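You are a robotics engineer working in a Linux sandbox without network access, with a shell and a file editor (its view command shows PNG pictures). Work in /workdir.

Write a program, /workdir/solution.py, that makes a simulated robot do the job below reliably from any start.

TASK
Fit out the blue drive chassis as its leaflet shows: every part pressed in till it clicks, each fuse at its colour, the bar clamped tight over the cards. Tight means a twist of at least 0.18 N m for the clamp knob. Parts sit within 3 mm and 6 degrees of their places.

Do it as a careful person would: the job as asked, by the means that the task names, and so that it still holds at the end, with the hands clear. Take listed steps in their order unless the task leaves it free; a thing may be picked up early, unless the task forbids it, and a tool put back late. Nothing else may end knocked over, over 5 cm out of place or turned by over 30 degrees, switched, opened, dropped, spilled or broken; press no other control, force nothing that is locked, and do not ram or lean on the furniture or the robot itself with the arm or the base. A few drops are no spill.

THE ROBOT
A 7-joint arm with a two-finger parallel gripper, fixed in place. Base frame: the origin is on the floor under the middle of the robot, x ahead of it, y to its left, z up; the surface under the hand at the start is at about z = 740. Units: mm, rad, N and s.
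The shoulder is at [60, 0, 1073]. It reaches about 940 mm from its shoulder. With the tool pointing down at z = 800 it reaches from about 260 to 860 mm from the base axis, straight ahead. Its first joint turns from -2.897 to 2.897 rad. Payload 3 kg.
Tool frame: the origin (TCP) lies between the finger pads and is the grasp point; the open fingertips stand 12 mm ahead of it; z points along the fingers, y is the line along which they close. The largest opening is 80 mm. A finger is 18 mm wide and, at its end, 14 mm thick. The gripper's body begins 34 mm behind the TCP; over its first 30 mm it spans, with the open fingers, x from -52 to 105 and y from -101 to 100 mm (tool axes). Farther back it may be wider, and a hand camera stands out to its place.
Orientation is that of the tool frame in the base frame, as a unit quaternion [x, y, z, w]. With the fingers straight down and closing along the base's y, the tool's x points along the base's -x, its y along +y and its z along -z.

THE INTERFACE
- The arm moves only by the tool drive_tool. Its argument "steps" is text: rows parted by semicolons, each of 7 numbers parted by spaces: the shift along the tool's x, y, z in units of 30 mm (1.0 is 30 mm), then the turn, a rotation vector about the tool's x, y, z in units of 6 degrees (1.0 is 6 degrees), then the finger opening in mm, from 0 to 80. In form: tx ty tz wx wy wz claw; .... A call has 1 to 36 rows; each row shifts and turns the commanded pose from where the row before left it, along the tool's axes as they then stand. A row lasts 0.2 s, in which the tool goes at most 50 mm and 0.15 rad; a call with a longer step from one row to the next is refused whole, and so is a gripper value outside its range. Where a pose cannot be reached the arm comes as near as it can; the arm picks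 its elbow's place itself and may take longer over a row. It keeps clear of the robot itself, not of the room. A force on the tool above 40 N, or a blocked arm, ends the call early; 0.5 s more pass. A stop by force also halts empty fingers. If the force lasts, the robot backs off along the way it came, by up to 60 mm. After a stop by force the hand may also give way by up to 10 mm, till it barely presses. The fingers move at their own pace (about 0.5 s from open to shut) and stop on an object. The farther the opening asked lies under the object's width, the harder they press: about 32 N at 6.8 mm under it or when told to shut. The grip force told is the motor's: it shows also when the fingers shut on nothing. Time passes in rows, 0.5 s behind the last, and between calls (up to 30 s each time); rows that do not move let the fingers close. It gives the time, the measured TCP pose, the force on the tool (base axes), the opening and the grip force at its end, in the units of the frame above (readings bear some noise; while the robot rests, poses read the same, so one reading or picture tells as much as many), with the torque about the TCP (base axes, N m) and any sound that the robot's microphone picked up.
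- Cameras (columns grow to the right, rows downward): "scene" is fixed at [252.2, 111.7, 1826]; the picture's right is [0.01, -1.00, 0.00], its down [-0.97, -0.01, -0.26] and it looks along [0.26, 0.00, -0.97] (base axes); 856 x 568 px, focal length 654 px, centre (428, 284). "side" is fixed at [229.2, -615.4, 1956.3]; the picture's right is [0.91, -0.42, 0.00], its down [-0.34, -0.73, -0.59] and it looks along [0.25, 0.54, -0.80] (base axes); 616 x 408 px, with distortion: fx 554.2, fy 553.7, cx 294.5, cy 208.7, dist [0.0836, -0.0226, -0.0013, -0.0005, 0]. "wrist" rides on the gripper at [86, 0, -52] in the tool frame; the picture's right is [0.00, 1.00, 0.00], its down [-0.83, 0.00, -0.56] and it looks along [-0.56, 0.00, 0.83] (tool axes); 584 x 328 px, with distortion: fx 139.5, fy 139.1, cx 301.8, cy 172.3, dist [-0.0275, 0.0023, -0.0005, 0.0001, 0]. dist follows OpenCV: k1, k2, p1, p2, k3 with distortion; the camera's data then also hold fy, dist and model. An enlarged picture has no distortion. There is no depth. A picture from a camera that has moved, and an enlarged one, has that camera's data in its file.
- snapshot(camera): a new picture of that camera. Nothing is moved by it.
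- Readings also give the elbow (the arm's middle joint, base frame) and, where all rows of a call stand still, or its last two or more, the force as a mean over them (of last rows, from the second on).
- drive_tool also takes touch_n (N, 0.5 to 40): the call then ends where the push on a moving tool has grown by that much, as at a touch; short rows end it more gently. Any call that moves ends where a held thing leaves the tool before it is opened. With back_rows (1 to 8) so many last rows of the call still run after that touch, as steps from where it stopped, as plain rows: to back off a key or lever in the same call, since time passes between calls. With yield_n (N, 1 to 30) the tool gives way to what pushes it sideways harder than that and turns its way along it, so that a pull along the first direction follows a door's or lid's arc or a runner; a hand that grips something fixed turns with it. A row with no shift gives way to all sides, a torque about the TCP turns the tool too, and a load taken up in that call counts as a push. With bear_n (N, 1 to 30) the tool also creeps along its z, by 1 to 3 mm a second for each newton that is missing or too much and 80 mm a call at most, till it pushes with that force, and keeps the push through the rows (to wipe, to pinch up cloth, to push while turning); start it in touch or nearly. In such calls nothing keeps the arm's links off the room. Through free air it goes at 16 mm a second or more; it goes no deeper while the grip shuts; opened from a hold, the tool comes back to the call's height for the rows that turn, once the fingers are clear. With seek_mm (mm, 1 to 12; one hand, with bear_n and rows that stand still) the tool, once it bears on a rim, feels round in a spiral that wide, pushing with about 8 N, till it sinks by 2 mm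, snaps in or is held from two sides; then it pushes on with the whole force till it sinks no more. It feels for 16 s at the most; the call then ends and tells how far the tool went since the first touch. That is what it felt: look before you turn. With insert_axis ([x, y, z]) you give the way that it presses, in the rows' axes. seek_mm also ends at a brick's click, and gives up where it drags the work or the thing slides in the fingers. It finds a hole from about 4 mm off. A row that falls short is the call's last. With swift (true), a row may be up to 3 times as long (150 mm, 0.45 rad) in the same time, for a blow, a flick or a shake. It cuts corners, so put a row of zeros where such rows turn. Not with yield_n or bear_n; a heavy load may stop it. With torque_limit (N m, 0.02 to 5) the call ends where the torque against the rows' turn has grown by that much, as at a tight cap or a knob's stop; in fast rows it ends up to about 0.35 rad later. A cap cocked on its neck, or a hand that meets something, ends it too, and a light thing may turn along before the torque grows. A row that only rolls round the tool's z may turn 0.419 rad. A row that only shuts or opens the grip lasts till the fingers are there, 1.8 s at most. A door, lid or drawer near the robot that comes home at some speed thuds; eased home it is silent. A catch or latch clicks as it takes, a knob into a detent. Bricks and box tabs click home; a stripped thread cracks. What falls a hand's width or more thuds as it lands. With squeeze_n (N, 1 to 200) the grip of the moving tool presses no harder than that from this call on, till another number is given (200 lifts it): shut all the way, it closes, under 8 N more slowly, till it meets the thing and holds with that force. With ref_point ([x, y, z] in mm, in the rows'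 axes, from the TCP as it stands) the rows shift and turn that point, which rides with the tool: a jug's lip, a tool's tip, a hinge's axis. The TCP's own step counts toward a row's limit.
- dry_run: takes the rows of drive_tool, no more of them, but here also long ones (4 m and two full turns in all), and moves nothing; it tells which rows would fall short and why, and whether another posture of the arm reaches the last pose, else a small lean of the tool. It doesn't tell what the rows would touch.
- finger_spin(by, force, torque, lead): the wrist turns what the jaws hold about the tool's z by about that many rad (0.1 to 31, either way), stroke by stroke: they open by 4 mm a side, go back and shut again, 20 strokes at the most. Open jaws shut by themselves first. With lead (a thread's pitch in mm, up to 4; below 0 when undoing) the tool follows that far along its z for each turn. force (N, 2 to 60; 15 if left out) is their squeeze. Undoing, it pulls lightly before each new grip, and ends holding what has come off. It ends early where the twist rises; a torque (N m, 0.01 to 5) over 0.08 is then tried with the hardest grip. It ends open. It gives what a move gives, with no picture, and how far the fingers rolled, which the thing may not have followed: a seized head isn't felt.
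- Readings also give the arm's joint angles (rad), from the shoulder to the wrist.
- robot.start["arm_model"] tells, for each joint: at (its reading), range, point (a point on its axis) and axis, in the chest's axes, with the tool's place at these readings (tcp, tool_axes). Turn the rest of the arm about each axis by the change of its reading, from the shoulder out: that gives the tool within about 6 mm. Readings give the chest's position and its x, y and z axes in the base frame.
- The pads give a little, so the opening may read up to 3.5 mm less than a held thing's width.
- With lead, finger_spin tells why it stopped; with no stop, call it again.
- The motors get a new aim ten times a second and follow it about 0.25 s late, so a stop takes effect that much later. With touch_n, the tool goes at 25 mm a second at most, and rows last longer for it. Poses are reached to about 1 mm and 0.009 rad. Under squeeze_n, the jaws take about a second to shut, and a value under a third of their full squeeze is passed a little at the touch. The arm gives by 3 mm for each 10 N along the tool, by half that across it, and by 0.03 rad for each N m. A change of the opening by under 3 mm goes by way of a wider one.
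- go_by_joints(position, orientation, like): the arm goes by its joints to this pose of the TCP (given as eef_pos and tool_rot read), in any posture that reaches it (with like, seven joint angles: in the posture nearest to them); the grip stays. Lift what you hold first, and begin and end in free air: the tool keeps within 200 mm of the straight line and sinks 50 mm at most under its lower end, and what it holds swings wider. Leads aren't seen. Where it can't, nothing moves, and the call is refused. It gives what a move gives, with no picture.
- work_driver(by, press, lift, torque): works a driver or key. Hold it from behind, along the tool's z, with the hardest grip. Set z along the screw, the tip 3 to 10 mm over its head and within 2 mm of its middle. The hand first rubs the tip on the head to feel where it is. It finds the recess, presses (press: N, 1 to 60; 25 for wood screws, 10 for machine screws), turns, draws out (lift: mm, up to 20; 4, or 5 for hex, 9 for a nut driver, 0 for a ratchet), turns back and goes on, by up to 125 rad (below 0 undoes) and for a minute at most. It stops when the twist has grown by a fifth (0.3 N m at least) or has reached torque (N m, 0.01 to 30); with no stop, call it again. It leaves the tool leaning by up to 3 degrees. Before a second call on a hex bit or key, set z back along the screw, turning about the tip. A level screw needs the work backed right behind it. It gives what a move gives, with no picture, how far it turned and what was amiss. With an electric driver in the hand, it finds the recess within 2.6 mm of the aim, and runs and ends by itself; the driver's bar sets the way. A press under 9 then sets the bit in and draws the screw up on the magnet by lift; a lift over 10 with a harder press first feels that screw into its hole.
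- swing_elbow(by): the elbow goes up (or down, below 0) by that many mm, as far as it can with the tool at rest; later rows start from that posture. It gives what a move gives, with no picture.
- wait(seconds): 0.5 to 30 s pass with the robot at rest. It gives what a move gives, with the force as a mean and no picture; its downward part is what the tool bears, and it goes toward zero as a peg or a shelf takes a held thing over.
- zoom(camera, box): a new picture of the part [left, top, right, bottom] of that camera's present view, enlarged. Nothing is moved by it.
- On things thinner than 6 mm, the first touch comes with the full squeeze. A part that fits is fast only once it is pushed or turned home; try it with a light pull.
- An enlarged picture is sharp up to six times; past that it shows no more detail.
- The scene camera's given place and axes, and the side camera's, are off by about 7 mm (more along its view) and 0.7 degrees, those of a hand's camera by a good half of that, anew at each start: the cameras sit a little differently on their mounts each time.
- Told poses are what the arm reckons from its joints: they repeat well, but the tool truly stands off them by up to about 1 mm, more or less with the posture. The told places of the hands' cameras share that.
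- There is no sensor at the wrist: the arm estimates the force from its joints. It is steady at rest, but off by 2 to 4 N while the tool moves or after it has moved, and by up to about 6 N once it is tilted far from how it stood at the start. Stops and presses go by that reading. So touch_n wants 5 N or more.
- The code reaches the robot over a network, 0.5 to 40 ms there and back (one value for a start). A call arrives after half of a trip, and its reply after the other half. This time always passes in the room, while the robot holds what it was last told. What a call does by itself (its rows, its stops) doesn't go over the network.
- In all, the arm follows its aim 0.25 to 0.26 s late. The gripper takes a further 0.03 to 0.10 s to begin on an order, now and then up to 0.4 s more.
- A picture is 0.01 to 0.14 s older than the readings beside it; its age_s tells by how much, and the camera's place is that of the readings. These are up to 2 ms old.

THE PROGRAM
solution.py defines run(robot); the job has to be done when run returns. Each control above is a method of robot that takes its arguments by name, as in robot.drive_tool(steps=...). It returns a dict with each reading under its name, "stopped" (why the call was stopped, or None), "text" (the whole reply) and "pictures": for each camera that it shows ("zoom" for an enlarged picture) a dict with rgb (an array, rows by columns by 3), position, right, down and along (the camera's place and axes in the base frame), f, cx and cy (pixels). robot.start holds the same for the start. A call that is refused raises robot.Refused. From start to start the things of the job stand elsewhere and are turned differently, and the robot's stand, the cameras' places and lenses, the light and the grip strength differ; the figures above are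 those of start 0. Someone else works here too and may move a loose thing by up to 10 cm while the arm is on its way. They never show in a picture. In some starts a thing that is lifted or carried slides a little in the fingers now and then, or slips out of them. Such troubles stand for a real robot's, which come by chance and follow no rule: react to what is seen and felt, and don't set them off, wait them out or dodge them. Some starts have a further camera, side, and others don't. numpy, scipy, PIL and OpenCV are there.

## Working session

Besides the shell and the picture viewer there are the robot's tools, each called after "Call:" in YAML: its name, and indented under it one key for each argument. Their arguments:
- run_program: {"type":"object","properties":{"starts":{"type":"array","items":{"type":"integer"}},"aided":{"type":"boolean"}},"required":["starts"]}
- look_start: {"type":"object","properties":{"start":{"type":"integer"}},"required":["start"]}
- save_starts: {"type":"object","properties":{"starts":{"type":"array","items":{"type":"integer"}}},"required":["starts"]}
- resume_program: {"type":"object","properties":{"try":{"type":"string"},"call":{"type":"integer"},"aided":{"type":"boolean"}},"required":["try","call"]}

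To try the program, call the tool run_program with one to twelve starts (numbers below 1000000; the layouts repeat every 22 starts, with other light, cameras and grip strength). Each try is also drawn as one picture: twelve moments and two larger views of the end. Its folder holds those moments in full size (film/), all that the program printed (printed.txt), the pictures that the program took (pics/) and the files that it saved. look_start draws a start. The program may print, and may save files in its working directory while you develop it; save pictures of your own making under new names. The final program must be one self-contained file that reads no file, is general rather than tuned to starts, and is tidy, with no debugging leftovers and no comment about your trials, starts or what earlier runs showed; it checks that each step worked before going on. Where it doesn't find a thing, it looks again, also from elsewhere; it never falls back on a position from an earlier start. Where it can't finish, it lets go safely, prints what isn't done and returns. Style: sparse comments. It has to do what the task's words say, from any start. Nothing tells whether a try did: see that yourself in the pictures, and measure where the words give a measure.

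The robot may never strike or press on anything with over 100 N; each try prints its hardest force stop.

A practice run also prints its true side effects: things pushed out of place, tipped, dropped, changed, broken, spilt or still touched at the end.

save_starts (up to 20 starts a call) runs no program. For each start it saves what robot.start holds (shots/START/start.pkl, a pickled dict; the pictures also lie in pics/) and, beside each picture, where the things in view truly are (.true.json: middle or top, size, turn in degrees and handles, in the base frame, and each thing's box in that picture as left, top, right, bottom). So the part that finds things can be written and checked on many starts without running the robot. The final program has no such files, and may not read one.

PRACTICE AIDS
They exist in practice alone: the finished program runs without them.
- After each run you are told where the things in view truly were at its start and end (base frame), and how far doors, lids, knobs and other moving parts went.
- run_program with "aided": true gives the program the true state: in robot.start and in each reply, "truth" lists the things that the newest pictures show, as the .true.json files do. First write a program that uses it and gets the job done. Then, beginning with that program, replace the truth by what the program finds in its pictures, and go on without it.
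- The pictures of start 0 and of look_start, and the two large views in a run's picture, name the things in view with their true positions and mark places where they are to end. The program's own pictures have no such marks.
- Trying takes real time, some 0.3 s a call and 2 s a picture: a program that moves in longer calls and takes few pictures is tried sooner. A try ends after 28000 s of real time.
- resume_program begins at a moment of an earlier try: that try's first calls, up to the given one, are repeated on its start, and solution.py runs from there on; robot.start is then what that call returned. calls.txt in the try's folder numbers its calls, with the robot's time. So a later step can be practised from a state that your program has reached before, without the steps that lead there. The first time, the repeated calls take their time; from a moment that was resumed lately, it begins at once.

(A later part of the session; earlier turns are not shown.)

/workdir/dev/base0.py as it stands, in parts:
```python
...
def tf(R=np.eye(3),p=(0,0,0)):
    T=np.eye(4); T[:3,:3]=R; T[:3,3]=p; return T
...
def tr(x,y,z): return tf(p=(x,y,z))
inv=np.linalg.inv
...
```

View /workdir/pics/a.png

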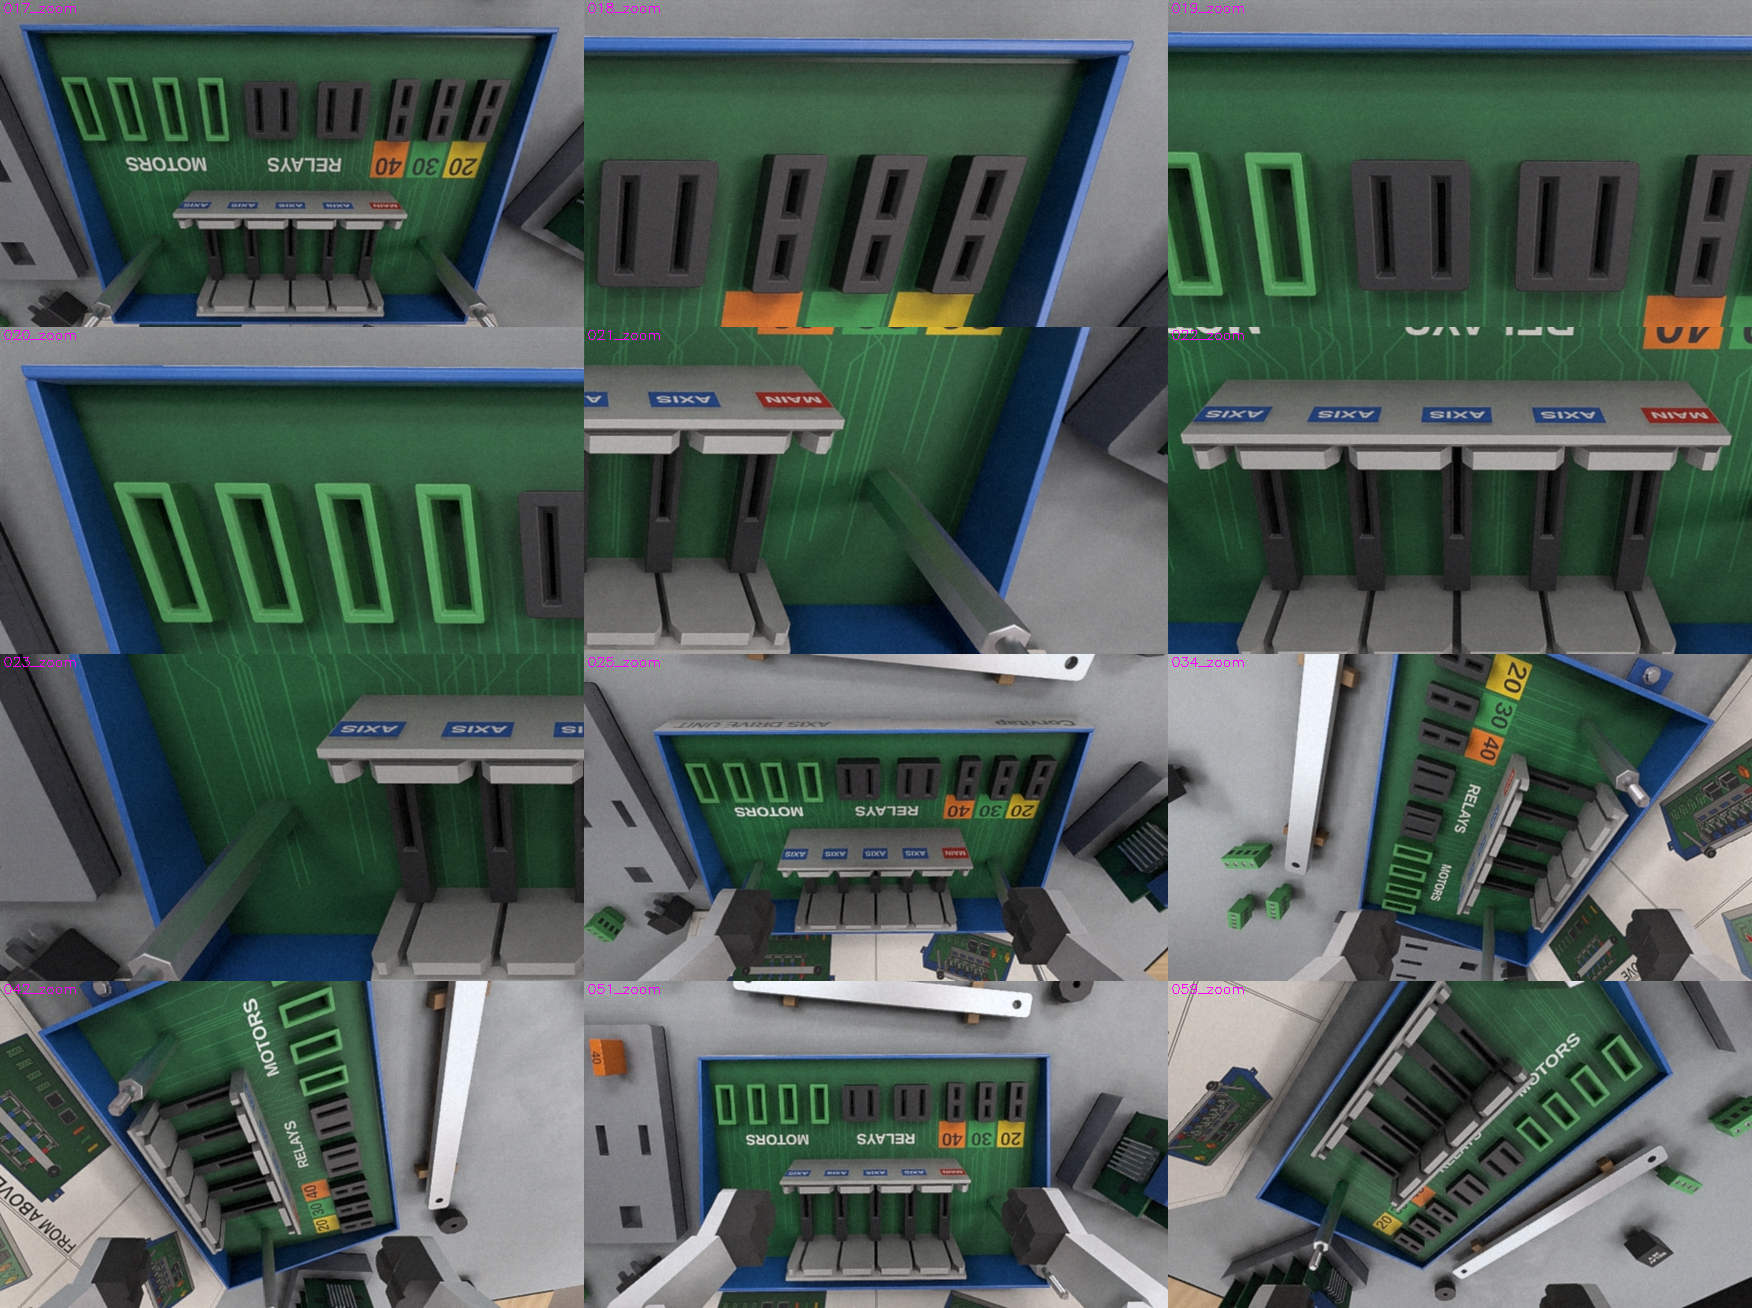

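```bash
cd /workdir; cat > dev/util.py <<'EOF'
import cv2,json,glob,numpy as np
from scipy.spatial.transform import Rotation as Rot
from base0 import tf,rx,ry,rz,tr,inv
def load(f):
    p=json.load(open(f[:-3]+'json')); p['rgb']=cv2.imread(f)[...,::-1].copy()
    for k in ('position','right','down','along'): p[k]=np.array(p[k],float)
    R=np.column_stack([p['right'],p['down'],p['along']]); p['T']=tf(Rot.from_matrix(R).as_matrix(),p['position']); p['file']=f
    return p
def exp(v): return tf(Rot.from_rotvec(v[3:]).as_matrix(),v[:3])
def proj(p,T,X):
    c=(np.asarray(X,float)-T[:3,3])@T[:3,:3]
    return c[...,:2]/c[...,2:]*p['f']+[p['cx'],p['cy']]
EOF
cat > dev/sfm.py <<'EOF'
from util import *
import pickle
from scipy.optimize import least_squares
fs=sorted(glob.glob('../runs/005_start0/pics/*zoom.png'))
V=[load(f) for f in fs]
G=[i//7 for i in range(len(V))]
# match on ortho images of the board plane
sift=cv2.SIFT_create(contrastThreshold=0.02)
Z=746.
feats=[]
for p in V:
    xs,ys=np.meshgrid(np.arange(590,800,.25),np.arange(-30,290,.25),indexing='ij')
    u=proj(p,p['T'],np.stack([xs,ys,0*xs+Z],-1)).astype(np.float32)
    o=cv2.remap(p['rgb'],u[...,0],u[...,1],cv2.INTER_CUBIC)
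    m=cv2.erode((o.sum(2)>0).astype(np.uint8),np.ones((25,25)))
    k,d=sift.detectAndCompute(cv2.cvtColor(o,cv2.COLOR_RGB2GRAY),m)
    pt=np.array([q.pt for q in k]).reshape(-1,2)
    W=np.column_stack([590+pt[:,1]*.25,-30+pt[:,0]*.25,0*pt[:,0]+Z])
    feats.append((W,d,proj(p,p['T'],W)))
M=[]
for i in range(len(V)):
    for j in range(i):
        if G[i]==G[j] or len(feats[i][0])<3 or len(feats[j][0])<3: continue
        for a,b in cv2.BFMatcher().knnMatch(feats[i][1],feats[j][1],k=2):
            if a.distance<.7*b.distance and np.linalg.norm(feats[i][0][a.queryIdx]-feats[j][0][a.trainIdx])<14:
                M.append((i,j,*feats[i][2][a.queryIdx],*feats[j][2][a.trainIdx]))
M=np.array(M); print(len(M))
I=M[:,0].astype(int);J=M[:,1].astype(int)
def cams(x):
    return [V[i]['T']@exp(x[7+6*G[i]:13+6*G[i]])@exp(x[:6]) for i in range(len(V))]
F=np.array([p['f'] for p in V]);C=np.array([[p['cx'],p['cy']] for p in V])
def hit(T,idx,u,z):
    d=np.einsum('nij,nj->ni',T[idx,:3,:3],np.column_stack([(u-C[idx])/F[idx,None],np.ones(len(u))]))
    o=T[idx,:3,3]; return o+d*((z-o[:,2])/d[:,2])[:,None]
def res(x):
    T=np.array(cams(x))
    r=(hit(T,I,M[:,2:4],Z+x[6])-hit(T,J,M[:,4:6],Z+x[6]))[:,:2].ravel()/.15
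    r=np.sign(r)*np.sqrt(np.log1p(r*r))
    return np.r_[r*.3,x[:6]/[5,5,5,.01,.01,.01],x[7:]/np.tile([.4,.4,.4,.001,.001,.001],7)]
s=least_squares(res,np.zeros(49),x_scale=np.r_[[1,1,1,.005,.005,.005],1,np.tile([1,1,1,.005,.005,.005],7)])
np.set_printoptions(precision=2,suppress=True)
x=s.x; print(x[:3],np.degrees(x[3:6]),Z+x[6]); print(x[7:].reshape(7,6)*[1,1,1,57,57,57])
T=np.array(cams(x)); r=np.linalg.norm(hit(T,I,M[:,2:4],Z+x[6])-hit(T,J,M[:,4:6],Z+x[6]),axis=1); print(np.percentile(r,[25,50,75,90]))
for p,t in zip(V,T): p['T']=t
pickle.dump(V,open('v005.pkl','wb'))
EOF
cd dev; time python3 sfm.py
```

```text
26014
[-4.19  2.16  2.06] [0.32 0.18 0.22] 759.45786235767
[[ 0.1  -1.06 -0.73  0.05  0.02 -0.  ]
 [ 0.1   1.62  0.24 -0.07 -0.02  0.02]
 [-0.39  0.13  0.35 -0.04 -0.04  0.02]
 [ 0.12  1.08  0.67 -0.04  0.02 -0.02]
 [ 0.11  0.22 -0.52  0.03 -0.01 -0.01]
 [-0.3  -0.51  0.06  0.03  0.   -0.05]
 [ 0.23 -1.47 -0.08  0.03  0.02  0.04]]
[0.1  0.2  0.47 1.55]
real	0m26.117s
user	0m38.639s
sys	0m1.259s
```

```bash
cd /workdir/dev; cat > ortho.py <<'EOF'
from util import *
import pickle
V=pickle.load(open('v005.pkl','rb'))
def ortho(p,Z,x0,x1,y0,y1,s):
    xs,ys=np.meshgrid(np.arange(x1,x0,-s),np.arange(y1,y0,-s),indexing='ij')
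    u=proj(p,p['T'],np.stack([xs,ys,0*xs+Z],-1)).astype(np.float32)
    return cv2.remap(p['rgb'],u[...,0],u[...,1],cv2.INTER_CUBIC)
# plane sweep: best height per pixel
vs=[V[i] for i in (0,7,14,21,28,35,42)]
Zs=np.arange(738,850,.5)
C=[]
for Z in Zs:
    o=np.array([ortho(p,Z,580,800,-40,300,1.) for p in vs]).astype(float)
    m=o.sum(-1,keepdims=True)>0
    med=(o*m).sum(0)/np.maximum(m.sum(0),1)
    e=np.sort(np.where(m[...,0],np.abs(o-np.median(o,0)).sum(-1),200),0)[:5].mean(0)
    C.append(e)
C=np.array(C)
def best(x0,x1,y0,y1,n):
    c=C[:,800-x1:800-x0,300-y1:300-y0].mean((1,2)); print(n,Zs[c.argmin()])
best(660,680,20,90,'motors text'); best(660,680,190,265,'labels'); best(625,655,0,105,'tb'); best(625,655,110,180,'relay');best(625,655,195,265,'fuse')
o=ortho(V[28],750,580,800,-40,300,.2)
for x in range(580,801,20): cv2.line(o,(0,(800-x)*5),(20,(800-x)*5),(255,0,255),1); cv2.putText(o,str(x),(22,(800-x)*5+4),0,.5,(255,0,255))
for y in range(-40,301,20): cv2.line(o,((300-y)*5,0),((300-y)*5,20),(255,0,255),1); cv2.putText(o,str(y),((300-y)*5-10,35),0,.5,(255,0,255))
cv2.imwrite('../pics/a.png',o[...,::-1])
print(V[28]['T'])
EOF
python3 ortho.py
```

```text
motors text 769.0
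labels 759.5
tb 769.0
relay 768.0
fuse 768.5
[[ 7.43017308e-03  9.88039895e-01  1.54019346e-01  6.04978330e+02]
 [ 9.99962776e-01 -8.01705175e-03  3.18966729e-03  1.25408175e+02]
 [ 4.38629960e-03  1.53989913e-01 -9.88062684e-01  1.01345572e+03]
 [ 0.00000000e+00  0.00000000e+00  0.00000000e+00  1.00000000e+00]]
```

View /workdir/pics/a.png

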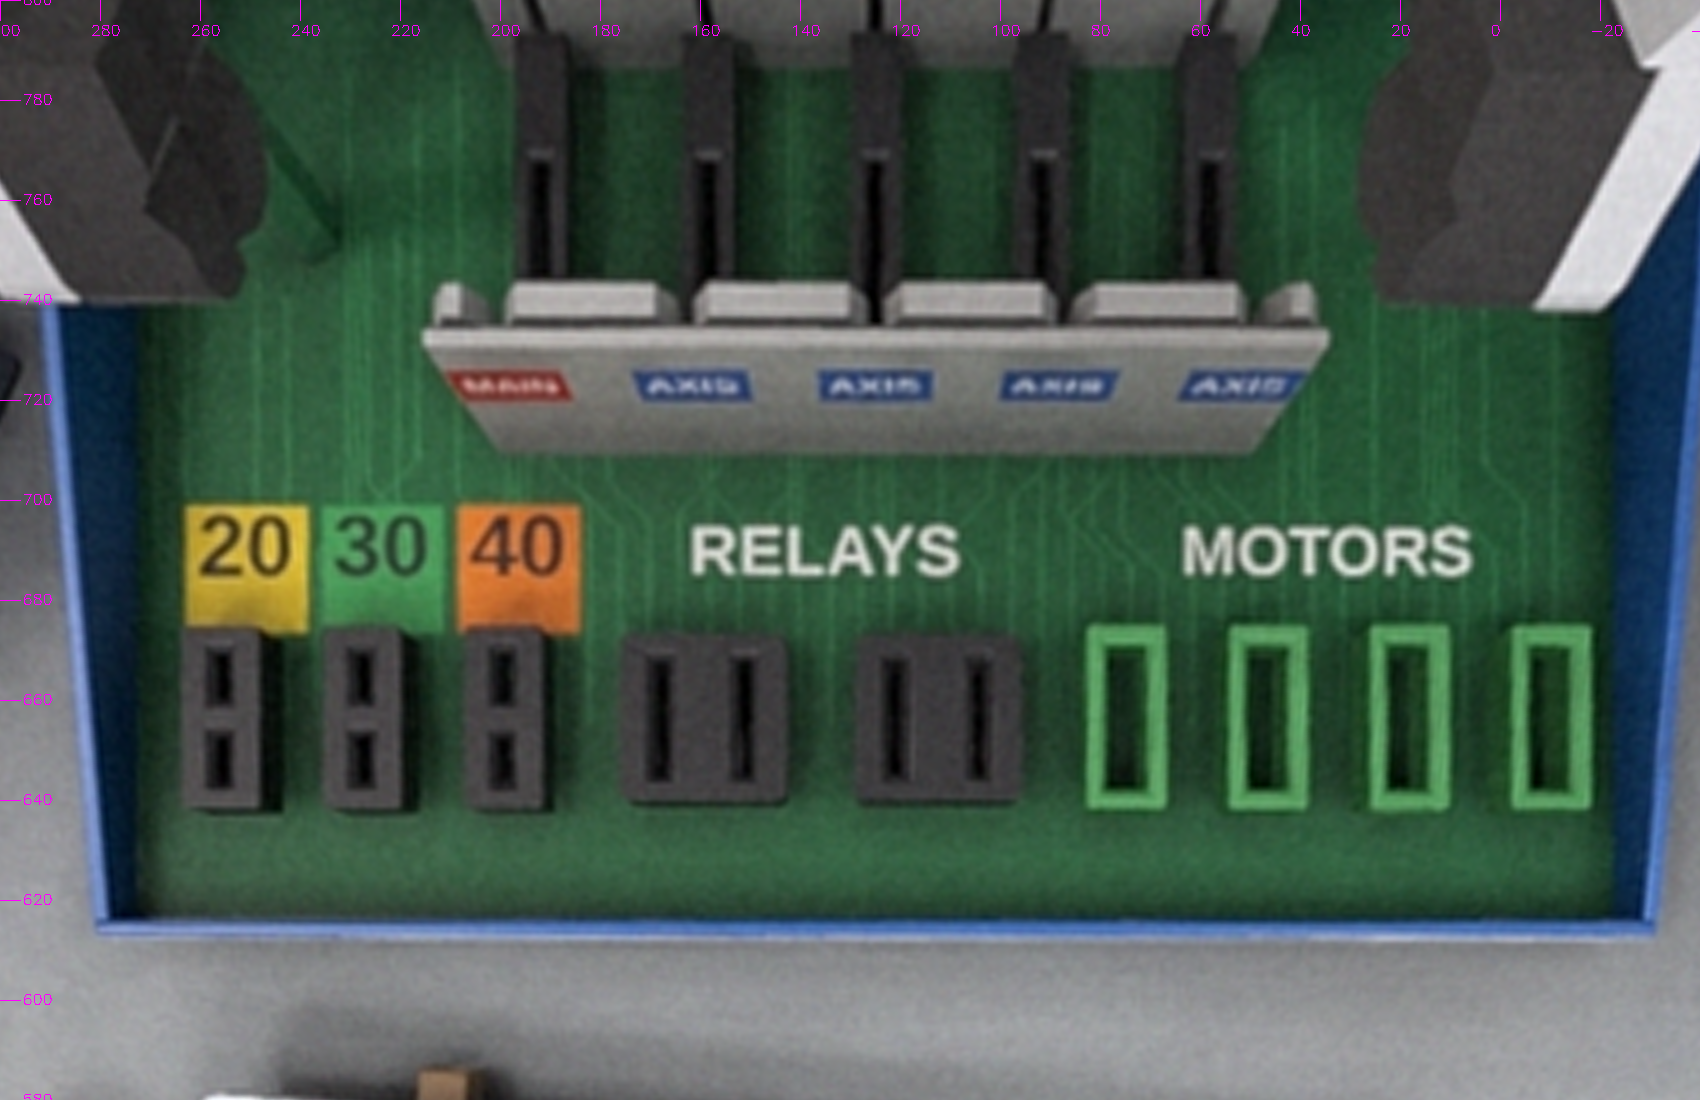

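```bash
cd /workdir/dev; cat > meas.py <<'EOF'
# offline parametric edge-model measurement
from util import *
from scipy.spatial import ConvexHull
from scipy.optimize import least_squares
X,Y,Z=np.eye(3)
class M:
    def __init__(s): s.sol=[]; s.seg=[]
    def prism(s,poly,a,b,axis=2,r=0,edges='tsb',solid=True):
        poly=np.array(poly,float); n=len(poly); o=[(axis+1)%3,(axis+2)%3]
        def P(q,h):
            v=np.zeros(3); v[o]=q; v[axis]=h; return v
        c=poly.mean(0); N=[]
        for i in range(n):
            d=poly[(i+1)%n]-poly[i]; m=np.array([d[1],-d[0]])/np.linalg.norm(d)
            N.append(P(m if m@(poly[i]-c)>0 else -m,0))
        up=P((0,0),1)
        if solid: s.sol.append((np.array(N+[up,-up]),np.array([N[i]@P(poly[i],0) for i in range(n)]+[b,-a])))
        for i in range(n):
            p,q=poly[i],poly[(i+1)%n]
            if 't' in edges: s.seg.append((P(p,b),P(q,b),N[i],up,r))
            if 'b' in edges: s.seg.append((P(p,a),P(q,a),N[i],-up,r))
            if 'f' in edges: s.seg.append((P(p,a),P(q,a),N[i],N[i],0))
            if 's' in edges: s.seg.append((P(p,a),P(p,b),N[i-1],N[i],r))
    def box(s,x0,x1,y0,y1,z0,z1,**k): s.prism([(x0,y0),(x1,y0),(x1,y1),(x0,y1)],z0,z1,**k)
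    def cbox(s,x,y,dx,dy,z0,z1,**k): s.box(x-dx/2,x+dx/2,y-dy/2,y+dy/2,z0,z1,**k)
    def mark(s,pts,n,closed=True):
        pts=np.array(pts,float); n=np.array(n,float)
        for i in range(len(pts)-(not closed)): s.seg.append((pts[i],pts[(i+1)%len(pts)],n,n,0))
    def rect(s,x,y,dx,dy,z): s.mark([(x-dx/2,y-dy/2,z),(x+dx/2,y-dy/2,z),(x+dx/2,y+dy/2,z),(x-dx/2,y+dy/2,z)],Z)
    def circle(s,c,r,n=16,nz=Z): s.mark([(c[0]+r*np.cos(a),c[1]+r*np.sin(a),c[2]) for a in np.arange(n)*2*np.pi/n],nz)
    def arr(s): return [np.array(v,float) for v in zip(*s.seg)]
def ngon(x,y,r,n,ph=0): return [(x+r*np.cos(a),y+r*np.sin(a)) for a in ph+np.arange(n)*2*np.pi/n]
def samples(m,step):
    A,B,*_=m.arr(); L=np.linalg.norm(B-A,axis=1); I=[];F=[]
    for i,l in enumerate(L):
        n=max(1,int(round((l-1.5)/step))); I+=[i]*n; e=min(.75/l,.3) ; F+=list(e+(1-2*e)*(np.arange(n)+.5)/n)
    return np.array(I),np.array(F)
def points(arr,I,F,eye):
    A,B,N1,N2,r=[a[I] for a in arr]
    P=A+(B-A)*F[:,None]; t=(B-A)/np.linalg.norm(B-A,axis=1)[:,None]
    v=eye-P; v/=np.linalg.norm(v,axis=1)[:,None]
    a,b=(N1*v).sum(1),(N2*v).sum(1)
    bis=N1+N2; nb=np.linalg.norm(bis,axis=1)[:,None]; bis=bis/nb
    sil=np.cross(t,v); sil/=np.linalg.norm(sil,axis=1)[:,None]+1e-9; sil*=np.sign((sil*bis).sum(1))[:,None]
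    P=P+r[:,None]*(np.where((a*b<0)[:,None],sil,bis)-bis*2/nb)
    return P,t,np.maximum(a,b)>.08
def hidden(sol,P,eye):
    D=eye-P; h=np.zeros(len(P),bool)
    for N,d in sol:
        g=(d-.25)-P@N.T; k=D@N.T
        with np.errstate(divide='ignore',invalid='ignore'): t=g/k
        lo=np.where(k<0,t,0).max(1); hi=np.where(k>0,t,1).min(1)
        h|=np.maximum(lo,0)<np.minimum(hi,1)
    return h
def prep(p):
    if 'im' not in p: p['im']=cv2.GaussianBlur(np.sqrt(p['rgb'].astype(np.float32)+8),(0,0),.9)
    return p['im']
def search(p,u,tn,R,thr=.12):
    im=prep(p); n=np.column_stack([-tn[:,1],tn[:,0]]); s=np.arange(-R-1,R+1.01,.5)
    pr=0
    for k in (-3,-1.5,0,1.5,3):
        g=(u[:,None]+n[:,None]*s[None,:,None]+tn[:,None]*k).astype(np.float32)
        pr=pr+cv2.remap(im,g[...,0],g[...,1],cv2.INTER_LINEAR,borderMode=cv2.BORDER_REPLICATE)/5
    G=np.linalg.norm(pr[:,2:]-pr[:,:-2],axis=2); s=s[1:-1]
    pk=(G[:,1:-1]>=G[:,2:])&(G[:,1:-1]>G[:,:-2])
    sc=np.sqrt(G[:,1:-1])*pk*np.exp(-.5*(s[1:-1]/(.7*R))**2); j=sc.argmax(1)+1; i=np.arange(len(u))
    a,b,c=G[i,j-1],G[i,j],G[i,j+1]
    d=s[j]+.25*(a-c)/np.minimum(a-2*b+c,-1e-6)
    return u+n*d[:,None],n,(b>thr)&(sc.max(1)>0)
OFF=np.array([-.5,-.5])
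def project(m,arr,I,F,p,Trel,extra=()):
    eye=Trel[:3,3]; P,t,vis=points(arr,I,F,eye)
    u=proj(p,Trel,P)+OFF; tn=proj(p,Trel,P+t*.1)+OFF-u; L=np.linalg.norm(tn,axis=1); tn/=L[:,None]+1e-9
    h,w=p['rgb'].shape[:2]
    vis&=(u[:,0]>4)&(u[:,0]<w-5)&(u[:,1]>4)&(u[:,1]<h-5)&((P-eye)@Trel[:3,2]>10)
    vis[vis]&=~hidden(list(m.sol)+list(extra),P[vis],eye)
    return u,tn,vis
def draw(m,p,Trel,k=2,step=1.,crop=False):
    I,F=samples(m,step); u,tn,vis=project(m,m.arr(),I,F,p,Trel)
    im=cv2.resize(p['rgb'][...,::-1],None,fx=k,fy=k,interpolation=cv2.INTER_CUBIC)
    im=(255*(im/255.)**.7).astype(np.uint8)
    for q in u[vis]: cv2.circle(im,tuple(np.round((q+.5)*k-.5).astype(int)),1,(255,0,255),-1)
    if crop and vis.any():
        a=np.maximum((u[vis].min(0)*k-30).astype(int),0); b=(u[vis].max(0)*k+30).astype(int); im=im[a[1]:b[1],a[0]:b[0]]
    return im
def adjust(build,par,free,V,rel,x0,prior,radii,step=2.5,verbose=True):
    """rel(x,i): camera i in the object frame; prior(x): residuals"""
    x=np.array(x0,float); I,F=samples(build(par),step); nf=len(free); p0=np.array([par[k] for k in free])
    for R in radii:
        m=build(par); arr=m.arr(); C=[]
        for i,p in enumerate(V):
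            T=rel(x,i); u,tn,vis=project(m,arr,I,F,p,T)
            if vis.sum()<3: continue
            pxmm=p['f']/np.median(np.linalg.norm(arr[0]-T[:3,3],axis=1))
            q,n,ok=search(p,u[vis],tn[vis],max(2,round(R*pxmm)))
            C.append((i,I[vis][ok],F[vis][ok],q[ok],n[ok],max(.5,R*pxmm/4)))
        def raw(y):
            arr=build({**par,**dict(zip(free,y[:nf]))}).arr(); out=[]
            for i,II,FF,q,n,sg in C:
                T=rel(y[nf:],i); P,_,_=points(arr,II,FF,T[:3,3]); out.append(((proj(V[i],T,P)+OFF-q)*n).sum(1)/sg)
            return np.concatenate(out)
        y=np.r_[[par[k] for k in free],x]
        def pri(y): return np.r_[prior(y[nf:]),(y[:nf]-p0)/3.]
        r=raw(y); J=np.column_stack([(raw(y+e*1e-4)-r)/1e-4 for e in np.eye(len(y))])
        r0=pri(y); J0=np.column_stack([(pri(y+e*1e-4)-r0)/1e-4 for e in np.eye(len(y))])
        d=np.zeros(len(y))
        for it in range(8):
            e=r+J@d; w=.1/(1+e*e)**1.5
            d=-np.linalg.solve(J.T@(J*w[:,None])+J0.T@J0+1e-9*np.eye(len(y)),J.T@(w*r)+J0.T@r0)
        y=y+d; par={**par,**dict(zip(free,y[:nf]))}; x=y[nf:]
        if verbose: print(R,len(r),'med',np.round(np.median(np.abs(raw(y))),2))
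    return par,x
def show(par): print(', '.join(f'{k}={v:.2f}' for k,v in par.items()))
def tile(ims,cols,out):
    h=max(i.shape[0] for i in ims); w=max(i.shape[1] for i in ims); rows=-(-len(ims)//cols)
    O=np.zeros((rows*h,cols*w,3),np.uint8)
    for k,i in enumerate(ims): r,c=divmod(k,cols); O[r*h:r*h+i.shape[0],c*w:c*w+i.shape[1]]=i
    cv2.imwrite(out,O)
EOF
cat > m_ch.py <<'EOF'
from meas import *
import pickle,sys
from types import SimpleNamespace as NS
par=dict(hx=95,hy=150,wt=2,hf=24,hb=55,zb=16,sx=-56,f0=122,fp=27,fl=35,fw=15,fz=28,r0=32,rp=44,rl=32,rw=32,rz=27,t0=-48,tp=27,tl=35,tw=15,tz=28,
 cx=37,cy=0,cp=32,co=41,cw=76,cz=56,ct=3,lx=-22,ly=122,lw=24,lx1=-9,px=37,py=114,pz=102,pr=6,pcy=0,kw=10,kz=27,rsl=24,rsw=4,rsp=16,fsl=11,fsw=4,fsp=16,til=27,tiw=8,nz=46,nh=10,nw=20)
def build(par):
    p=NS(**par); m=M()
    m.box(-p.hx,-p.hx+p.wt,-p.hy,p.hy,0,p.hf,edges='ts')
    m.box(p.hx-p.wt,p.hx,-p.hy,p.hy,0,p.hb,edges='ts')
    for s in (-1,1):
        a,b=sorted((s*p.hy,s*(p.hy-p.wt)))
        m.prism([(0,-p.hx),(0,p.hx),(p.hb,p.hx),(p.hf,-p.hx)],a,b,axis=1,edges='')
        for y,n in ((a,-Y),(b,Y)): m.seg.append((np.array([-p.hx,y,p.hf]),np.array([p.hx,y,p.hb]),n,Z,0))
    m.box(-p.hx,p.hx,-p.hy,p.hy,0,p.zb,edges='')
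    m.rect(0,0,2*(p.hx-p.wt),2*(p.hy-p.wt),p.zb)
    for i in range(3):
        y=p.f0-i*p.fp; m.cbox(p.sx,y,p.fl,p.fw,p.zb,p.fz,edges='tsf',r=.5)
        for s in (-1,1): m.rect(p.sx+s*p.fsp/2,y,p.fsl,p.fsw,p.fz-1)
        y=p.ly-i*p.fp; m.mark([(p.lx-10,y+p.lw/2,p.zb),(p.lx1,y+p.lw/2,p.zb),(p.lx1,y-p.lw/2,p.zb),(p.lx-10,y-p.lw/2,p.zb)],Z,False)
    for i in range(2):
        y=p.r0-i*p.rp; m.cbox(p.sx,y,p.rl,p.rw,p.zb,p.rz,edges='tf',r=.5)
        for s in (-1,1): m.rect(p.sx,y+s*p.rsp/2,p.rsl,p.rsw,p.rz-1)
    for i in range(4):
        y=p.t0-i*p.tp; m.cbox(p.sx,y,p.tl,p.tw,p.zb,p.tz,edges='t',r=.3); m.rect(p.sx,y,p.til,p.tiw,p.tz-1)
    for s in (-1,1):
        m.cbox(p.cx+s*(p.co-p.ct/2),p.cy,p.ct,2*p.cw,p.zb,p.cz,edges='tsf')
        m.cbox(p.cx+s*(p.co-p.ct-2),p.cy,4,2*p.cw,p.zb,p.cz+2,edges='')
        m.prism(ngon(p.px,p.pcy+s*p.py,p.pr,6),p.zb,p.pz,edges='t')
    for i in range(5):
        y=p.cy+(i-2)*p.cp
        m.cbox(p.cx,y,68,p.kw,p.zb,p.kz,edges='t')
        x=p.cx-p.co; m.mark([(x,y-p.nw/2,p.nz-p.nh/2),(x,y+p.nw/2,p.nz-p.nh/2),(x,y+p.nw/2,p.nz+p.nh/2),(x,y-p.nw/2,p.nz+p.nh/2)],-X)
    return m
if __name__=='__main__':
    V=pickle.load(open('v005.pkl','rb'))
    T=tr(708.5,124.5,740)
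    tile([draw(build(par),V[i],inv(T)@V[i]['T'],k=1.5,step=2) for i in (0,7,14,21,28,35)],2,'../pics/a.png')
EOF
python3 m_ch.py
```

```text
(no output)
```

View /workdir/pics/a.png

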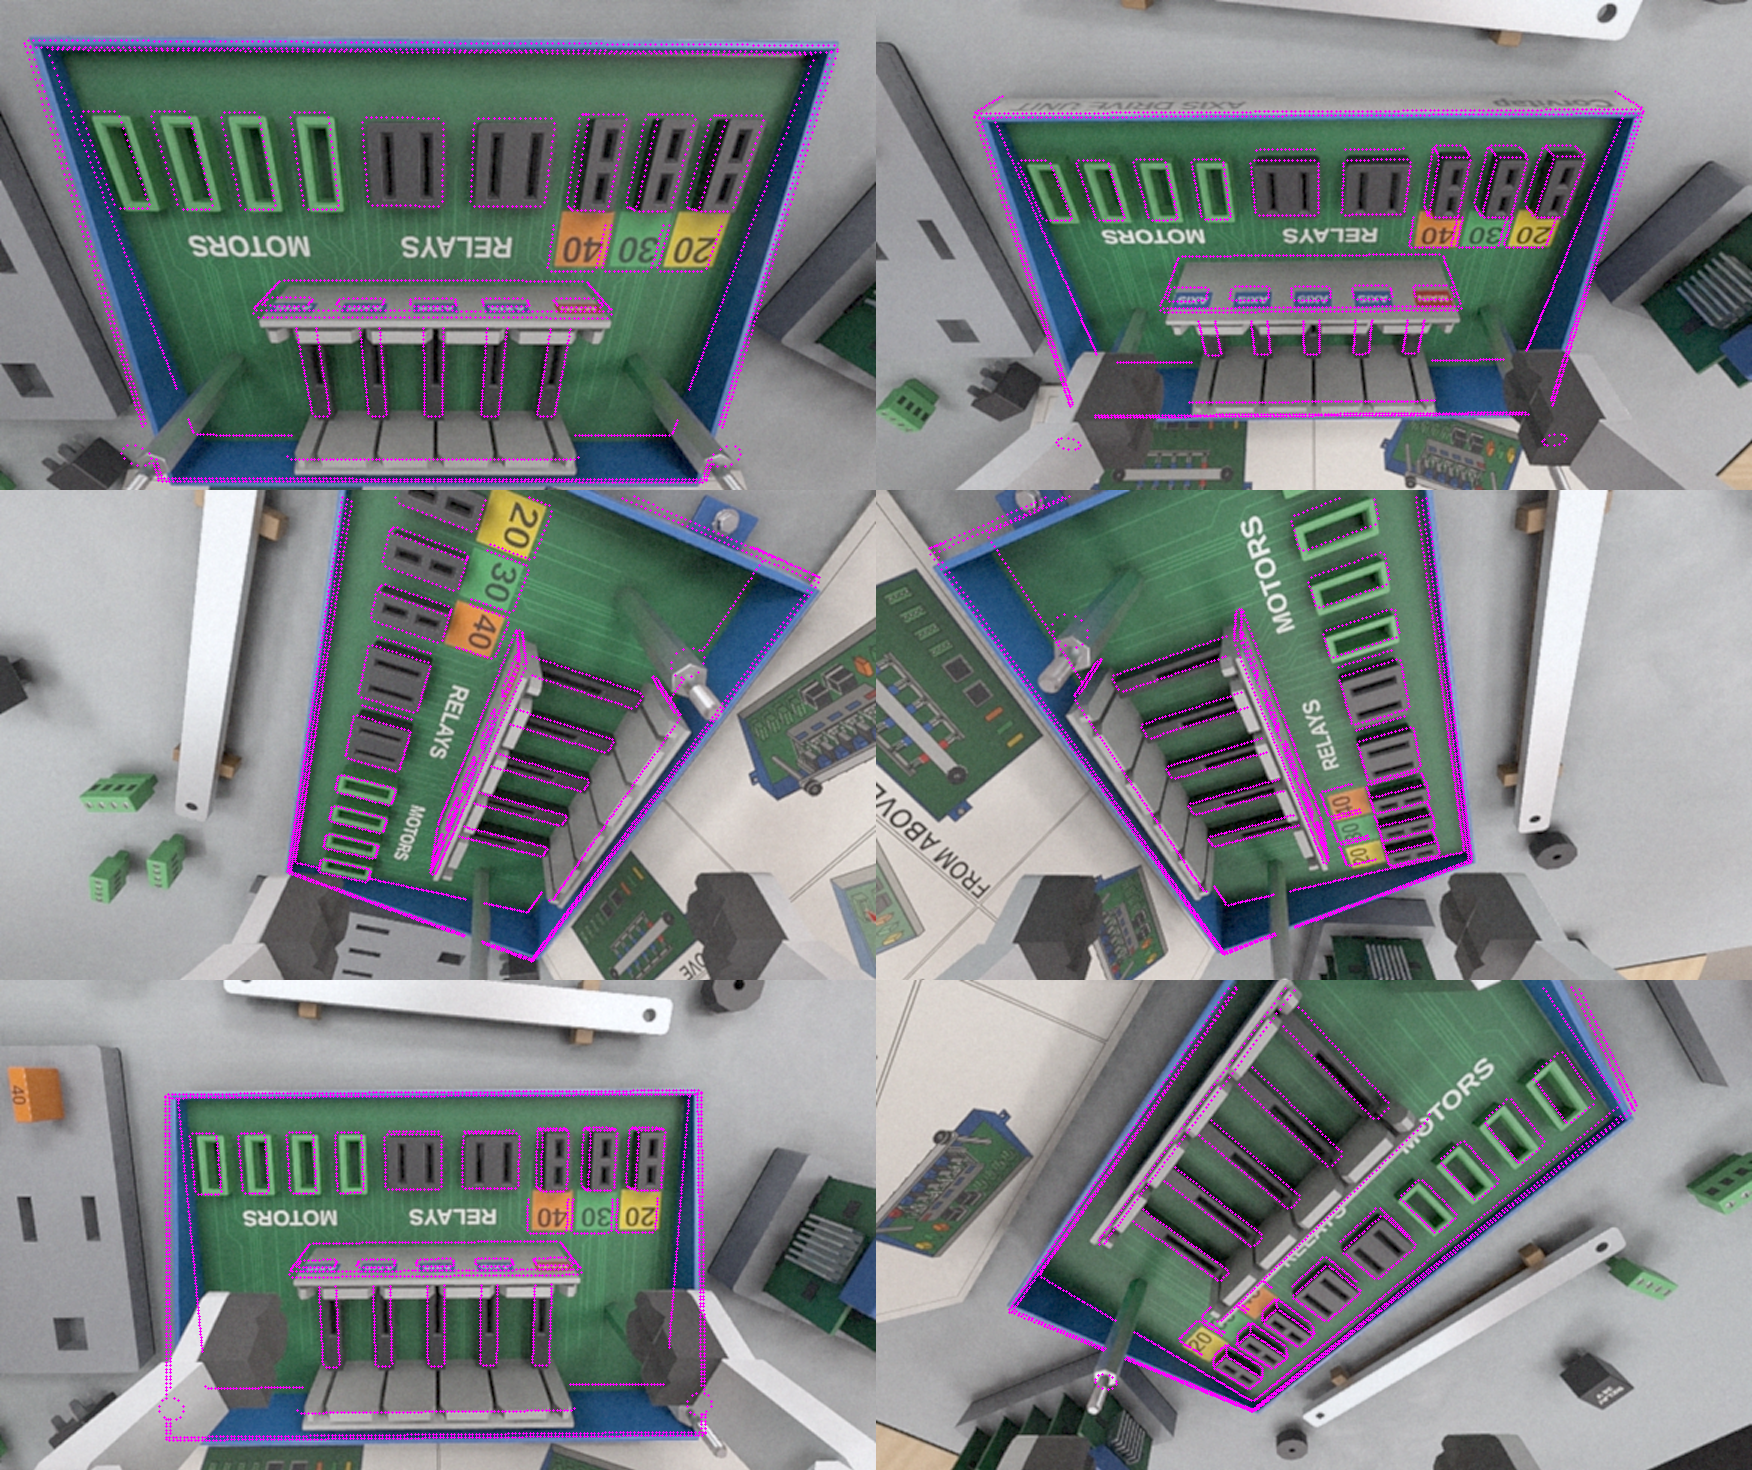

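```bash
cd /workdir/dev; cat > m_ch2.py <<'EOF'
from m_ch import *
import m_ch
np.set_printoptions(precision=2,suppress=True,linewidth=150)
V=[load(f) for f in sorted(glob.glob('../runs/005_start0/pics/*zoom.png'))]
G=[i//7 for i in range(len(V))]
S=np.array([1,1,1,.01,.01,.01])
par.update(hy=148,hb=50,cz=62,ly=125,px=38,py=114,pz=104,sx=-55,zb=14,nz=50)
T0=tr(708.5,124.5,740)
def rel(x,i): return inv(T0@exp(x[6:12]*S))@V[i]['T']@exp(x[12+6*G[i]:18+6*G[i]]*S)@exp(x[:6]*S)
def prior(x): return np.r_[x[:6]/[5,5,5,1,1,1],x[6:12]/[9,9,9,.2,.2,9],x[12:]/np.tile([.4,.4,.4,.1,.1,.1],7)]
x=np.zeros(54); x[:6]=[-4.19,2.16,2.06,.56,.31,.38]
par,x=adjust(build,par,[],V,rel,x,prior,[3,2],step=4)
free=[k for k in par if k not in('tz','lx')]
par,x=adjust(build,par,free,V,rel,x,prior,[4,3,2.5,2,1.5,1,1,.7],step=4)
show(par); print(x.reshape(-1,6)); print(T0@exp(x[6:12]*S))
pickle.dump((par,[rel(x,i) for i in range(len(V))],V),open('ch.pkl','wb'))
tile([draw(build(par),V[i],rel(x,i),k=1.5,step=1.5) for i in (1,3,5,12,18,40)],2,'../pics/a.png')
EOF
time python3 m_ch2.py
```

```text
3 23099 med 1.13
2 21581 med 1.3
4 23721 med 0.78
3 23511 med 0.65
2.5 23423 med 0.41
2 22932 med 0.36
1.5 22953 med 0.41
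1 22267 med 0.5
1 22187 med 0.49
0.7 21953 med 0.56
hx=97.34, hy=148.16, wt=2.72, hf=27.02, hb=54.26, zb=17.37, sx=-55.93, f0=123.95, fp=26.75, fl=34.37, fw=14.92, fz=27.91, r0=32.81, rp=44.59, rl=31.47, rw=31.64, rz=27.85, t0=-47.45, tp=27.79, tl=34.74, tw=15.00, tz=28.00, cx=39.59, cy=0.07, cp=31.70, co=41.75, cw=75.71, cz=61.94, ct=2.82, lx=-22.00, ly=123.82, lw=24.08, lx1=-12.25, px=39.34, py=114.92, pz=104.62, pr=6.24, pcy=-1.43, kw=9.82, kz=27.71, rsl=24.00, rsw=4.00, rsp=16.00, fsl=11.00, fsw=4.00, fsp=16.00, til=27.00, tiw=8.00, nz=49.26, nh=8.44, nw=19.62
[[-4.08 -0.46  1.15  0.4   0.11  0.73]
 [-0.49  0.21 -2.84  0.04 -0.33 -0.35]
 [-0.3  -0.43 -0.42  0.12 -0.03 -0.09]
 [-0.06  0.44 -0.04 -0.07 -0.04 -0.01]
 [ 0.04 -0.14  0.15  0.02 -0.06  0.08]
 [-0.28 -0.03  0.04  0.02  0.03 -0.1 ]
 [-0.05  0.1  -0.26  0.01  0.03  0.03]
 [ 0.15 -0.16 -0.16  0.04  0.05  0.01]
 [ 0.48  0.22  0.7  -0.13  0.01  0.09]]
[[  1.     0.    -0.   708.01]
 [ -0.     1.    -0.   124.71]
 [  0.     0.     1.   737.16]
 [  0.     0.     0.     1.  ]]
real	0m20.817s
user	0m21.181s
sys	0m0.534s
```

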